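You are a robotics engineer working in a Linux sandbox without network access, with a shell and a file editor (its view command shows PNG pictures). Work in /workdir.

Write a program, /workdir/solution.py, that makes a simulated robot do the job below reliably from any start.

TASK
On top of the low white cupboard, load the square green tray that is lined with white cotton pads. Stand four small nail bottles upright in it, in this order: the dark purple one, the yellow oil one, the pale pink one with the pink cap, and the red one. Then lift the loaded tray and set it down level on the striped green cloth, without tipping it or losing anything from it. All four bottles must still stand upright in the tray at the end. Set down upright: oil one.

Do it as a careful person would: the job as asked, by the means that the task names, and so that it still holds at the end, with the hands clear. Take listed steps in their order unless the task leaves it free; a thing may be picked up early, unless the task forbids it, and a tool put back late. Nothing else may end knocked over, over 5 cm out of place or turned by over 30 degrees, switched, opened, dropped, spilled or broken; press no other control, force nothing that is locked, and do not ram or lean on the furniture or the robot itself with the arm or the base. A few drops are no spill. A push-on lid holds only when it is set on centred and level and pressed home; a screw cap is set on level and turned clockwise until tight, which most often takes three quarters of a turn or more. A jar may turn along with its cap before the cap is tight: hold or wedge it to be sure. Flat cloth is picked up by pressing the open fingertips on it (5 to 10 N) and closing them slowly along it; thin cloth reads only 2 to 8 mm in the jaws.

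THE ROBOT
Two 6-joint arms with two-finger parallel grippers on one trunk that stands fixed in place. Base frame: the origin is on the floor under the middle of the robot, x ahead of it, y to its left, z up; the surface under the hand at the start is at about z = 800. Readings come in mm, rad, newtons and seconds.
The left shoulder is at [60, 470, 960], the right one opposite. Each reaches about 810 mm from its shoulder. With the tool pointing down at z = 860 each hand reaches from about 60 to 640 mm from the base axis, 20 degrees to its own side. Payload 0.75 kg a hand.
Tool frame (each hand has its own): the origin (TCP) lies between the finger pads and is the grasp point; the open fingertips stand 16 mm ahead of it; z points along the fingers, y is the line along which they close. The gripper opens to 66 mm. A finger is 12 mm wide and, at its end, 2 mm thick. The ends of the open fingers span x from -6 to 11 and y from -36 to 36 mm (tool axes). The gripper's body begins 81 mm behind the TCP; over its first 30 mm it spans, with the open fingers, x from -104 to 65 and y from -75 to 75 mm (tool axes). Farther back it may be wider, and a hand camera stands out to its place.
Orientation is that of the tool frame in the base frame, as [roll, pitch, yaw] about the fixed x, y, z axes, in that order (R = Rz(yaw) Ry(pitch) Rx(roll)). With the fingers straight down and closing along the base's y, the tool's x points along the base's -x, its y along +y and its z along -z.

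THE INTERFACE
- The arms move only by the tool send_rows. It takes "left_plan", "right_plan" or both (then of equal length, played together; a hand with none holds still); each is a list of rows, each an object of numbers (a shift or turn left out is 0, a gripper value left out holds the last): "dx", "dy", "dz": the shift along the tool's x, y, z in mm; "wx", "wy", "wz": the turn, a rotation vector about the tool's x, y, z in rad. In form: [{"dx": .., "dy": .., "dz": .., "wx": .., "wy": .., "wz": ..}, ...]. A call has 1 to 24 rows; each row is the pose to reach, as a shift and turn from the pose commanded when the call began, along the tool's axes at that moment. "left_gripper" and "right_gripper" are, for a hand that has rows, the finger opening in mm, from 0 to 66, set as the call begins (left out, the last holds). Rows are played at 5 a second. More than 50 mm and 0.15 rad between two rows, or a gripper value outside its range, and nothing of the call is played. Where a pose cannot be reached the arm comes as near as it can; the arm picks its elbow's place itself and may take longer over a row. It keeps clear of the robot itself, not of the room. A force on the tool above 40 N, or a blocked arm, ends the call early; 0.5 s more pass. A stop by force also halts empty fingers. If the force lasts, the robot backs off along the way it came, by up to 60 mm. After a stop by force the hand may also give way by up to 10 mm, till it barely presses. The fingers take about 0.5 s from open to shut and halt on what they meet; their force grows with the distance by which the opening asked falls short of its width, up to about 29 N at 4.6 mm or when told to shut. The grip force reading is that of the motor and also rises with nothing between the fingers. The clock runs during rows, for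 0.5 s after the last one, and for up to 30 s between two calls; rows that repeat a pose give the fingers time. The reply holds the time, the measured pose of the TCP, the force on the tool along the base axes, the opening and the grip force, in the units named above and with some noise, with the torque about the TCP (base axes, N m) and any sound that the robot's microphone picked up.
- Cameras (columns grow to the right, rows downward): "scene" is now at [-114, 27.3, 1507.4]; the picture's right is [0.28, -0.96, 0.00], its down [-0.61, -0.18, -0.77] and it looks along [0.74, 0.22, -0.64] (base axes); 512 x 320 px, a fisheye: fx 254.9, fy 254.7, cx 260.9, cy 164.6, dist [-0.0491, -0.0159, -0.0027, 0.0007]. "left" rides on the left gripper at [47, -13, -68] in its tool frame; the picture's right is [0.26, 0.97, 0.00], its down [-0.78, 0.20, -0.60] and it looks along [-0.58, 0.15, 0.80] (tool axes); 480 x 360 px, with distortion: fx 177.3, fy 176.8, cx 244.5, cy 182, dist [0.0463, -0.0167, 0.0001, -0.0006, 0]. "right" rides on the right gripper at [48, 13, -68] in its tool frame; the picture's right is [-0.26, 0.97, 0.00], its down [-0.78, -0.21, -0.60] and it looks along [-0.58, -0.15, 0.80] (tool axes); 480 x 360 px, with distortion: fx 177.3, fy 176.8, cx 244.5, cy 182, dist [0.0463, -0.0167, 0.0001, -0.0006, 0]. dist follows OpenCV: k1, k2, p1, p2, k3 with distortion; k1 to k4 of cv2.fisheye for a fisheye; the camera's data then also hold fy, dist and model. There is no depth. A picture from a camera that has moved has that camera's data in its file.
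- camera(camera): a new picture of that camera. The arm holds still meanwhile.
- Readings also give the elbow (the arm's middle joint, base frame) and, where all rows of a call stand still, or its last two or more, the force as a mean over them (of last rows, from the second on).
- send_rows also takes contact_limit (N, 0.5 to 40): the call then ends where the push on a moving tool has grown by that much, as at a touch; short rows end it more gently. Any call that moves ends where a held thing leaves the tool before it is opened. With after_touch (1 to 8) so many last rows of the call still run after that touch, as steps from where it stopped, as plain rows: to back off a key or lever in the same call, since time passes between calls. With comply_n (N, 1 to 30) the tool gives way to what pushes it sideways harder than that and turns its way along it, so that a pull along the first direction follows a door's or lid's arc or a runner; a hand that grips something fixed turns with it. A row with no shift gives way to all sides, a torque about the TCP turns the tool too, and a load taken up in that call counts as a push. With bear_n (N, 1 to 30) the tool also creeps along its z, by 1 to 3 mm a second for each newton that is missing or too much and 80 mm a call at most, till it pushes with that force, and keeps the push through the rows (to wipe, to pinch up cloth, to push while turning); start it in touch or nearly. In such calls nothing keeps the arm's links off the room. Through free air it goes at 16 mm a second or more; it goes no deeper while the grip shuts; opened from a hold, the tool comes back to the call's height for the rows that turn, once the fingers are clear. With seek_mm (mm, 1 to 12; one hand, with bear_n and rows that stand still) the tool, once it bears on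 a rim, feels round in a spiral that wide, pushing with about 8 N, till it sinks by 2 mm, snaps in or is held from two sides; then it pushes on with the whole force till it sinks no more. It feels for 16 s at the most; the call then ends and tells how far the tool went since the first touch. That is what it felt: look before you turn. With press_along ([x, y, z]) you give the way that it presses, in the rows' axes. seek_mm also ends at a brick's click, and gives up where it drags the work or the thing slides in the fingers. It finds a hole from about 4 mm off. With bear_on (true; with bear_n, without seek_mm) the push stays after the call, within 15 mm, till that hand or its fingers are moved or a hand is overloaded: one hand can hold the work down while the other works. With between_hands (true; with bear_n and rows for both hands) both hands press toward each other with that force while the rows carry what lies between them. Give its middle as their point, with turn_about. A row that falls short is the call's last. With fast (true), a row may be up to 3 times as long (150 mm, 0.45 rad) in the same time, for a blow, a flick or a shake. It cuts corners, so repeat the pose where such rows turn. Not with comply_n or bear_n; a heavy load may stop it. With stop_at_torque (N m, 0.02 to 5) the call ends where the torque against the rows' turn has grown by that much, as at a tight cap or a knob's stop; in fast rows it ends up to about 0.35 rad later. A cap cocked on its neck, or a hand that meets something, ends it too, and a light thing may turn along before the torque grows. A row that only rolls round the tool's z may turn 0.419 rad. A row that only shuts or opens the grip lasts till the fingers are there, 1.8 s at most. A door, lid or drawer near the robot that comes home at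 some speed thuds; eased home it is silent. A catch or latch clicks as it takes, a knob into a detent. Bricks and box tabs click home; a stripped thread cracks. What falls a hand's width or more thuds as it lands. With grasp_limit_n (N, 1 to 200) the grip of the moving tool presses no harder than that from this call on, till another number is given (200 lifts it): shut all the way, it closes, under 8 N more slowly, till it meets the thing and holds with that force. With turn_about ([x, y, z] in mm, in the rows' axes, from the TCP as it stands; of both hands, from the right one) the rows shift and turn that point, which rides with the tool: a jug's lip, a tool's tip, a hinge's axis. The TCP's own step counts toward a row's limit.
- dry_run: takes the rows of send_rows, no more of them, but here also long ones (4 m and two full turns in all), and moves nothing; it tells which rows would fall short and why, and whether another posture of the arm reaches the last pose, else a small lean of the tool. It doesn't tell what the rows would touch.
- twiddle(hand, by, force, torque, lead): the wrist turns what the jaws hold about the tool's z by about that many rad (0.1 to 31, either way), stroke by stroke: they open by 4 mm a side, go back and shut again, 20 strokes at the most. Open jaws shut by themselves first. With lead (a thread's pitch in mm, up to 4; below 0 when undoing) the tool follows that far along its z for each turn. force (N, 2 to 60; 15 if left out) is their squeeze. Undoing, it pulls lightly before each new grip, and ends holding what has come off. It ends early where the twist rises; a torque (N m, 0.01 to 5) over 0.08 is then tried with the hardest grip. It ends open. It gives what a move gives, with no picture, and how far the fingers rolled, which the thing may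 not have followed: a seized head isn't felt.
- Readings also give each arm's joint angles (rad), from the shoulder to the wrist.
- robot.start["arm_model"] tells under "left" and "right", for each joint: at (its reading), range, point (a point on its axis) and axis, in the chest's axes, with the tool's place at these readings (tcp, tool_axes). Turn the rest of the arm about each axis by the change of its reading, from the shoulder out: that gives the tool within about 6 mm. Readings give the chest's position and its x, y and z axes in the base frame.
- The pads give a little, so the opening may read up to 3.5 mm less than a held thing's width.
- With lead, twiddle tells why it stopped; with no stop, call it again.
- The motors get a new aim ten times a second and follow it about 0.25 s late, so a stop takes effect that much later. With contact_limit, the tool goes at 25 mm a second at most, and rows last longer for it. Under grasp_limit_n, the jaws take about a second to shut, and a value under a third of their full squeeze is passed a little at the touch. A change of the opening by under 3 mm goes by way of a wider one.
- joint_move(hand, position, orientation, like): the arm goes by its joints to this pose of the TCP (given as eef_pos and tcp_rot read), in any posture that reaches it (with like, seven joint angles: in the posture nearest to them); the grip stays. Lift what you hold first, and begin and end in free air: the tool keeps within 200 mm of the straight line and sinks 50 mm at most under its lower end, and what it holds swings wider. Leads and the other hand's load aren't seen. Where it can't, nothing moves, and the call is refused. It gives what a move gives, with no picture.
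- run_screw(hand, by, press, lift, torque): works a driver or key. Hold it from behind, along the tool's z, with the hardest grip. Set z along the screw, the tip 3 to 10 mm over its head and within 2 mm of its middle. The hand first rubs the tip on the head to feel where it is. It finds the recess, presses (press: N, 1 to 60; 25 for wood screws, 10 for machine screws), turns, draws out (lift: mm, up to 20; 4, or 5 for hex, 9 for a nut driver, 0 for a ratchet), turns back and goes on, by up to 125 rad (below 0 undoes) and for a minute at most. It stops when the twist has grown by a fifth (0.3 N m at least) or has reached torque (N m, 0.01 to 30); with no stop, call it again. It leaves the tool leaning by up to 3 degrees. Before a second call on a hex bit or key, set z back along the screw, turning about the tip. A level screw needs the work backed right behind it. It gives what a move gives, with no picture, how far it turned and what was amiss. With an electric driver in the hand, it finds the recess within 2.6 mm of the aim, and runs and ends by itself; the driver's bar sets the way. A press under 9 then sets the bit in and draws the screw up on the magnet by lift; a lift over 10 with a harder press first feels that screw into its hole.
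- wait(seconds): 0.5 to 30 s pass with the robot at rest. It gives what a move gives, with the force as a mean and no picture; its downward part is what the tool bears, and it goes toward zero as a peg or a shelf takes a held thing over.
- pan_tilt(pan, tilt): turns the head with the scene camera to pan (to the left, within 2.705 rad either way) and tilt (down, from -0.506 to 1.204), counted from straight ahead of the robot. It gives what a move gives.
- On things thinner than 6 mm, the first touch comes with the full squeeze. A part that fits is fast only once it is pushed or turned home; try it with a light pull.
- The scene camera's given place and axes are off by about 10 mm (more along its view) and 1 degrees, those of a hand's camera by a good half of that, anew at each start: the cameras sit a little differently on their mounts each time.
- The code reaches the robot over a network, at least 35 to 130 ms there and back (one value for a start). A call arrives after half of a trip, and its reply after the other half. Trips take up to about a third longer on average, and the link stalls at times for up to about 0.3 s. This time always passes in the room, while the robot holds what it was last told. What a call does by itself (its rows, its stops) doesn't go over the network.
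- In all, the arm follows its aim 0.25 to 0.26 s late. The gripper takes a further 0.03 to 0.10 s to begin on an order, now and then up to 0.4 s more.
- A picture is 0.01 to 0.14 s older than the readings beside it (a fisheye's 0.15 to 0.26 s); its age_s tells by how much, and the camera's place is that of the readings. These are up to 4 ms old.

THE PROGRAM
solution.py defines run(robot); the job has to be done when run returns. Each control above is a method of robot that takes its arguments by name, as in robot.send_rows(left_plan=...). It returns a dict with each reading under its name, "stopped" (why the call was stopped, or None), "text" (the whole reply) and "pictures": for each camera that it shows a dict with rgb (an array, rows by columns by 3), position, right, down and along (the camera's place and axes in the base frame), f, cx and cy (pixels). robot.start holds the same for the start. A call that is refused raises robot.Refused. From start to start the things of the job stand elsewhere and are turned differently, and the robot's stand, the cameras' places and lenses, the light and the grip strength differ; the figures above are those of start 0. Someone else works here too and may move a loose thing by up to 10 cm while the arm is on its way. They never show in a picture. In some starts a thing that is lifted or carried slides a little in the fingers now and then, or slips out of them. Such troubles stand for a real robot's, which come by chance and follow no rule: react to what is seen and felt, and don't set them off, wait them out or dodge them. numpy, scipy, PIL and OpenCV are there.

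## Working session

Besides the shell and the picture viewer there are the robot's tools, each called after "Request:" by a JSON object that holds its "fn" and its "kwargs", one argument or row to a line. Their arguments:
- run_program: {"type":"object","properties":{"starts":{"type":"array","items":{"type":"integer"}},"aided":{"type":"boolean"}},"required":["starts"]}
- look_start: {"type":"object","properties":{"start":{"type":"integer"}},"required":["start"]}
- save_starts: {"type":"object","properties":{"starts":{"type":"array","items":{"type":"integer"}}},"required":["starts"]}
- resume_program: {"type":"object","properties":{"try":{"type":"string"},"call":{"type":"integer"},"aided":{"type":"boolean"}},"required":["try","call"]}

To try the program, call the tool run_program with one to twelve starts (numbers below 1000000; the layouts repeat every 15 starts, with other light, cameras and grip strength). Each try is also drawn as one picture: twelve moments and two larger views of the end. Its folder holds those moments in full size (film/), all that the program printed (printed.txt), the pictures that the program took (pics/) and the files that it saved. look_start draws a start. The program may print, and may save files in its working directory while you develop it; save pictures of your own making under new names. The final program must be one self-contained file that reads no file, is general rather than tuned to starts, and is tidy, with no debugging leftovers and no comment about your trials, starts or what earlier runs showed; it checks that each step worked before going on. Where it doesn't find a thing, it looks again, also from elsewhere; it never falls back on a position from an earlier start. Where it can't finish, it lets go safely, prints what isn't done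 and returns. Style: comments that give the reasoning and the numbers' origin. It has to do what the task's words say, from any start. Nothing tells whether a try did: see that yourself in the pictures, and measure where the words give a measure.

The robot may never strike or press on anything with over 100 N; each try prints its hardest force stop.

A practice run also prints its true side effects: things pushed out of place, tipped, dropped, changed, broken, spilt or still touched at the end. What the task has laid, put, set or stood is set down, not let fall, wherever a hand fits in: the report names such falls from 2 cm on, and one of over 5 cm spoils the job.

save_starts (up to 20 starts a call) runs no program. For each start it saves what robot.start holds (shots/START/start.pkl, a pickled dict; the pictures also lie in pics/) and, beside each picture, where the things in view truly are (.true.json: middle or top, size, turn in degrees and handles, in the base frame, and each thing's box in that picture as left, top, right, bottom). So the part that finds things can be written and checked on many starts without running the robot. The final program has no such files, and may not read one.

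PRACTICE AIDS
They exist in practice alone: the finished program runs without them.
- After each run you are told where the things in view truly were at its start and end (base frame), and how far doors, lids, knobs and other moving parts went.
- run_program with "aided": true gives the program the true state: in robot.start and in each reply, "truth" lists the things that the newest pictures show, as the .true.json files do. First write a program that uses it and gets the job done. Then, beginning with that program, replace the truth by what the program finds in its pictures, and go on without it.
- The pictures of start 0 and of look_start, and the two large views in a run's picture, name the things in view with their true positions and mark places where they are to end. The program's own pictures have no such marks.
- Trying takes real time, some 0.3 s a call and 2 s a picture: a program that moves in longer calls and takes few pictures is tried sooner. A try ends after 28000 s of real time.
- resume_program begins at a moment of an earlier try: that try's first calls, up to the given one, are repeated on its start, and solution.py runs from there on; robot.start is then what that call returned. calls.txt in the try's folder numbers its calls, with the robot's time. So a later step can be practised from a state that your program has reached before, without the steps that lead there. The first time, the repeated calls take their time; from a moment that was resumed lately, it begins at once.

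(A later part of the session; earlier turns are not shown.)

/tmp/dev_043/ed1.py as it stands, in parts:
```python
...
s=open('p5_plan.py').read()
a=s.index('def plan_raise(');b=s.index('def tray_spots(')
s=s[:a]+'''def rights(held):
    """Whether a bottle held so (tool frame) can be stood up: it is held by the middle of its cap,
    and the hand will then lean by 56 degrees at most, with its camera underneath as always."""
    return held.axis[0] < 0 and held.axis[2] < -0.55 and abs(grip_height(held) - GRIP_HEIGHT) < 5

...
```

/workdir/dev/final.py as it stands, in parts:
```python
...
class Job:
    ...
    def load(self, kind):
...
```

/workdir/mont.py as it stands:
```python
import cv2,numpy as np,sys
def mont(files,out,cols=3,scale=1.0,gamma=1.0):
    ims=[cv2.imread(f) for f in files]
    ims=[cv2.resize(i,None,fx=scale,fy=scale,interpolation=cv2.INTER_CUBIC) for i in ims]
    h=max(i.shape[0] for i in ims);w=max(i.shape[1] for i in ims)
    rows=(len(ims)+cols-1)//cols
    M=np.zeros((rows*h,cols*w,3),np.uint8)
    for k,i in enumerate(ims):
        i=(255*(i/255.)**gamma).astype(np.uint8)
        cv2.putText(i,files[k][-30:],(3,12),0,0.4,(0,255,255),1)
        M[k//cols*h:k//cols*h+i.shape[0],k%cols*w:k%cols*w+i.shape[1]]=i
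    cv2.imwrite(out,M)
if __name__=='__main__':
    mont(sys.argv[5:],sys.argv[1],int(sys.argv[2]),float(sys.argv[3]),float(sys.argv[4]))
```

View /workdir/view/a.png

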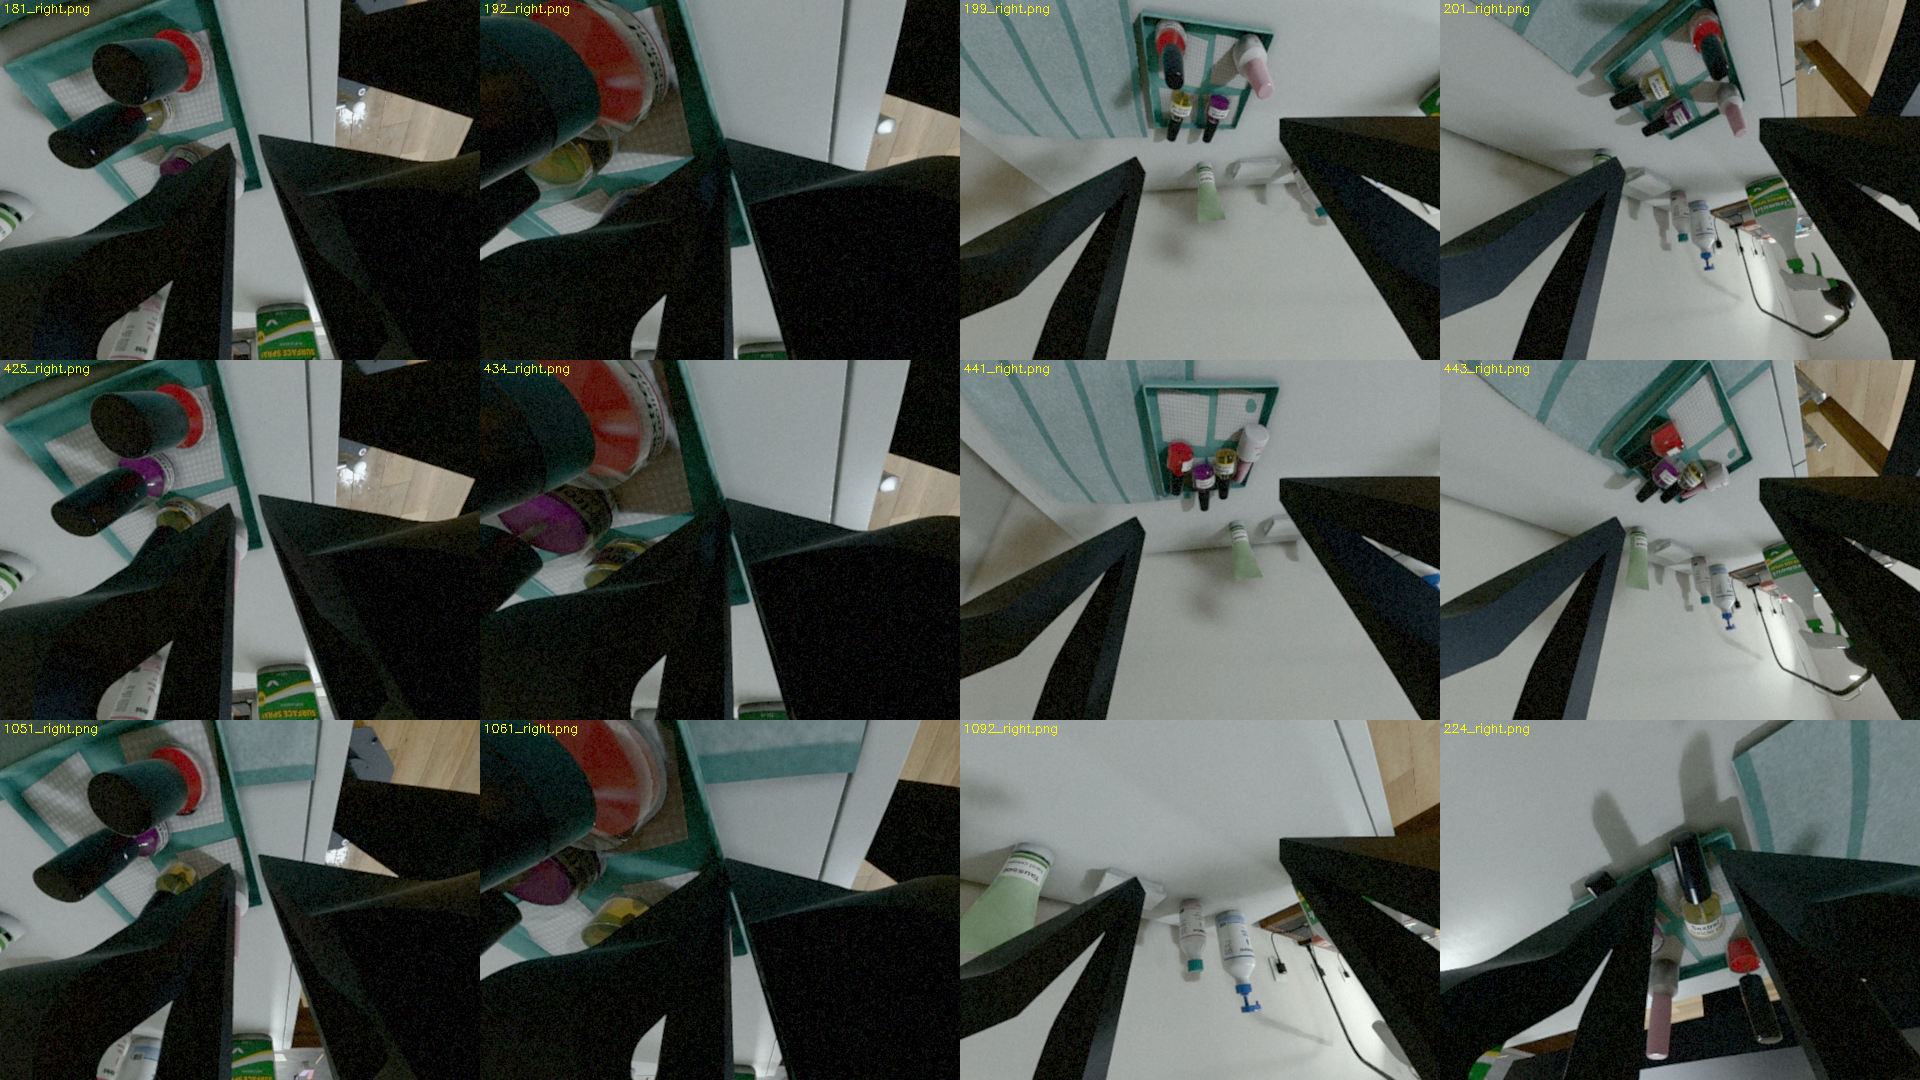

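```bash
cd /workdir; python3 - <<'E'
import json,glob,os,numpy as np
for d in('runs/050_start47047','runs/050_start49049'):
    calls=[l.split() for l in open(d+'/calls.txt')];cam=[c for c in calls if c[-1]=='camera']
    al=sorted(glob.glob(d+'/pics/*.json'),key=lambda f:int(os.path.basename(f).split('_')[0]))
    al=[f for f in al if not os.path.basename(f).startswith('000')]
    out=[]
    for f,c in zip(al,cam):
        j=json.load(open(f));p=np.array(j['position']);n=os.path.basename(f)[:-5]
        if int(c[0])>40: out.append('%s@%s %d,%d,%d'%(n,c[0],*p) if 'right' in n else n)
    print(d,'; '.join(out))
E
```

```text
runs/050_start47047 054_left; 058_right@45 508,-179,967; 060_right@47 533,-163,905; 065_right@51 533,-162,923; 066_left; 073_right@57 432,-122,927; 074_left; 080_right@63 408,-142,967; 082_right@65 503,-97,944; 085_right@67 525,-80,887; 087_right@69 524,-80,882; 090_right@72 524,-80,904; 091_left; 099_right@79 404,-168,908; 100_left; 106_right@85 381,-184,950; 108_right@87 462,-24,926; 111_right@89 482,-3,869; 113_right@91 478,-7,875; 115_right@93 480,-5,870; 118_right@96 481,-6,889; 119_left; 123_right@100 427,-37,892; 124_left; 126_right@103 427,-37,903; 133_left; 135_right@111 323,-113,1022; 138_right@113 405,-215,1021; 140_right@115 321,-351,1131; 144_right@118 429,-64,955; 146_right@120 449,-43,899; 149_right@123 449,-43,919; 150_left; 152_right@126 449,-43,928; 158_right@131 387,-57,928; 159_left; 165_right@137 354,-55,971; 167_right@139 371,-15,955; 169_right@141 388,7,896; 173_right@144 388,7,916; 174_left; 179_right@150 358,-120,920; 180_left; 186_right@156 338,-141,963; 187_left; 189_right@159 320,-116,1021; 192_right@161 402,-218,1021; 194_right@163 325,-352,1131; 201_right@169 446,-164,944; 202_left; 211_right@178 446,-164,883; 226_left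; 230_right@195 330,-277,1024; 232_right@197 367,-403,1022; 234_right@199 324,-352,1131
runs/050_start49049 053_left; 058_right@45 404,-229,971; 060_right@47 429,-215,910; 065_right@51 429,-213,932; 066_left; 075_right@59 274,-173,932; 076_left; 090_left; 093_right@73 214,-204,1021; 095_right@75 300,-309,1021; 098_right@77 210,-397,1127; 100_right@79 408,-227,970; 103_right@81 430,-213,909; 106_right@84 429,-212,931; 107_left; 111_right@88 376,-200,931; 117_right@93 273,-176,930; 118_left; 123_right@99 252,-195,967; 126_right@101 413,-139,970; 128_right@103 435,-122,911; 131_right@106 434,-121,932; 132_left; 141_right@114 334,-225,933; 142_left; 147_right@120 331,-256,974; 150_right@122 375,-62,972; 152_right@124 394,-40,913; 154_right@126 396,-43,913; 156_right@128 394,-43,914; 159_right@131 393,-42,933; 160_left; 168_right@139 321,-161,934; 169_left; 175_right@145 294,-165,977; 177_right@147 276,-66,971; 179_right@149 292,-38,909; 183_right@152 292,-39,931; 184_left; 190_right@158 364,-175,930; 191_left; 196_right@164 346,-197,969; 197_left; 199_right@167 213,-205,1022; 202_right@169 300,-307,1021; 204_right@171 211,-393,1128; 212_right@178 318,-88,945; 213_left; 222_right@188 320,-87,886; 226_right@191 326,-147,921; 228_right@193 330,-208,921; 230_right@195 336,-268,922; 240_left; 242_right@206 218,-317,1021; 244_right@208 256,-449,1020; 247_right@210 212,-393,1127
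```

```bash
cd /workdir/runs; A=050_start47047/pics; B=050_start49049/pics; python3 /workdir/mont.py /workdir/view/a.png 4 1 0.6 $A/118_right.png $A/123_right.png $A/126_right.png $A/135_right.png $B/065_right.png $B/075_right.png $B/076_left.png $B/093_right.png $A/230_right.png $A/232_right.png $B/242_right.png $B/244_right.png
```

```text
(no output)
```

View /workdir/view/a.png

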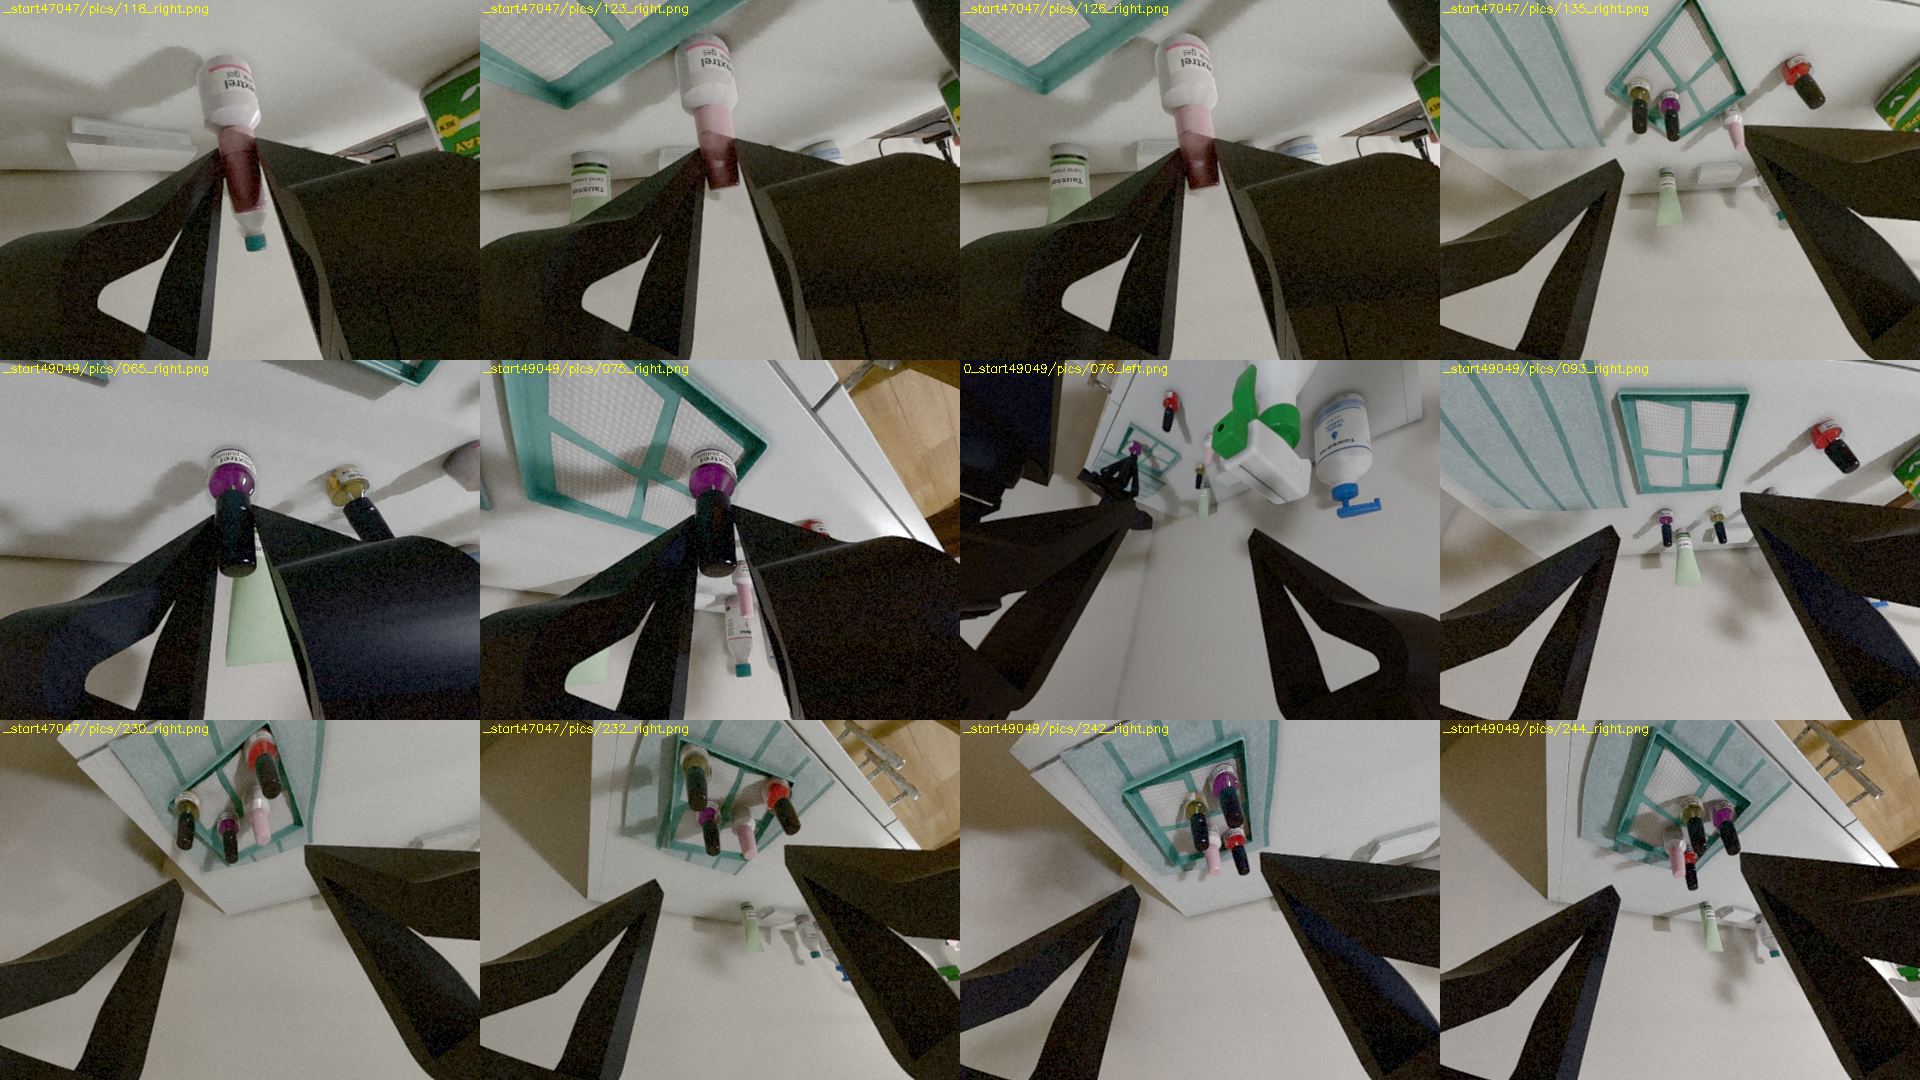

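```bash
cd /workdir; python3 - <<'E'
import json,glob,os,numpy as np,cv2
rows=[]
g=lambda f:(255*(cv2.imread(f)/255.)**.6).astype(np.uint8)
for d in sorted(glob.glob('runs/050_*')):
    al=sorted(glob.glob(d+'/pics/*.json'),key=lambda f:int(os.path.basename(f).split('_')[0]))
    held=[];surveys=[]
    for f,n in zip(al,al[1:]+['']):
        if 'right' not in f:continue
        j=json.load(open(f));p=j['position']
        if 'left' in n and p[2]<940 and j['along'][2]>-.7:held.append(f)
        if 1000<p[2]<1045 and p[1]<-200:surveys.append(f)
    if '46046' in d:held=held[-9:]
    ims=[g(f[:-4]+'png')[20:180,195:275] for f in held[:11]]
    ims+=[np.zeros((160,80,3),np.uint8)]*(11-len(ims))
    end=cv2.resize(g(surveys[-2 if len(surveys)>1 else -1][:-4]+'png')[0:200,90:390],(240,160))
    r=np.hstack(ims+[end]);cv2.putText(r,d[-5:],(2,155),0,.5,(0,255,255),1);rows.append(r)
cv2.imwrite('view/a.png',np.hstack([np.vstack(rows[:6]),np.vstack(rows[6:])]))
E
cmp solution.py dev/final_050.py && echo same; cmp solution.py runs/050_start55055/solution.py && echo validated; grep -n -i "open(\|pickle\|truth\|trial\|start [0-9]\|run [0-9]\|debug\|todo\|imwrite" solution.py; grep -n "^import\|^from\|print(" solution.py
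```

```text
same
validated
14:from contextlib import suppress
15:from functools import cache
16:from itertools import islice, product
18:import cv2
19:import numpy as np
20:from scipy.ndimage import gaussian_filter1d, map_coordinates
21:from scipy.optimize import least_squares
22:from scipy.spatial.transform import Rotation
1921:                print('A step failed: %s.' % mishap)
1924:        print('The four bottles stand in the tray, and the tray stands on the cloth.')
1932:                print('The hand is not yet free: %s.' % mishap)
1933:        print('Not done: %s.' % '; '.join(self.left_to_do() or ['the end could not be checked']))
```

View /workdir/view/a.png

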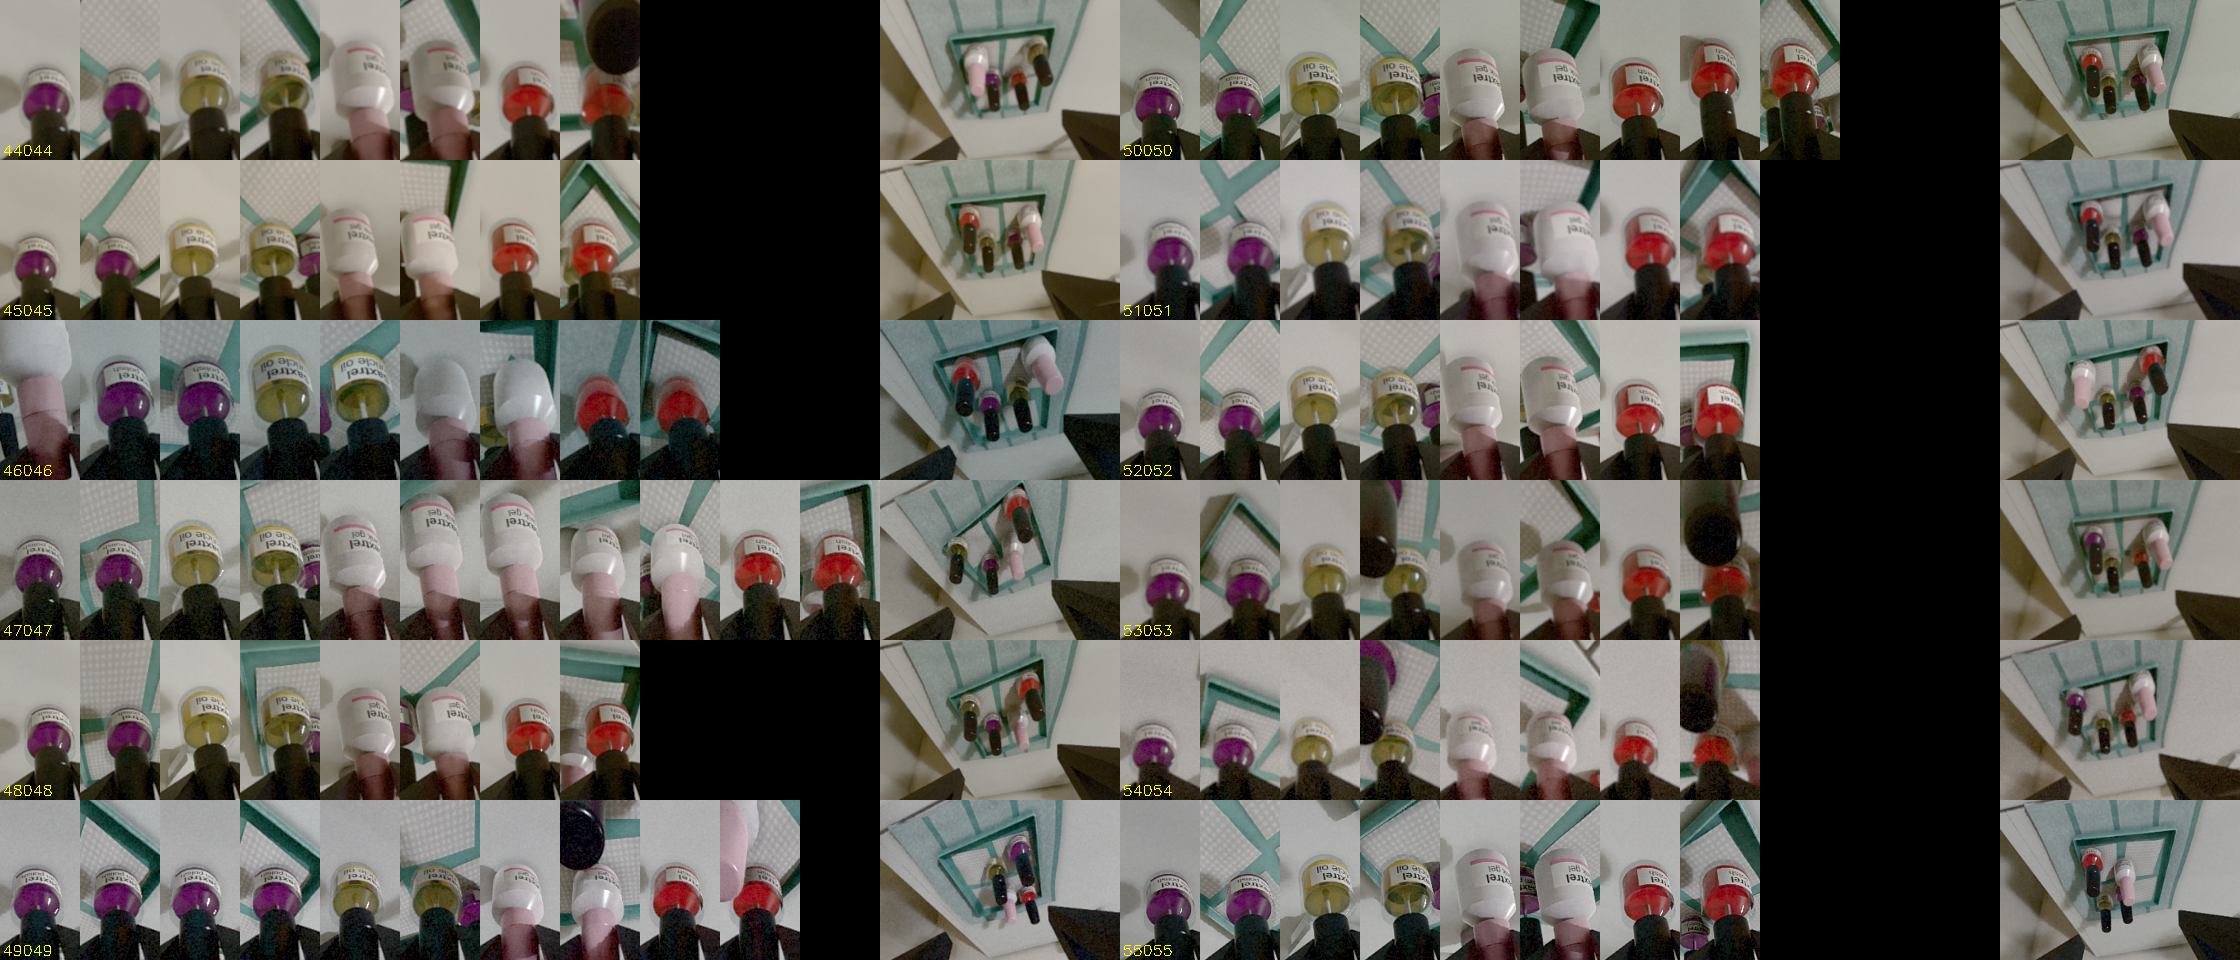

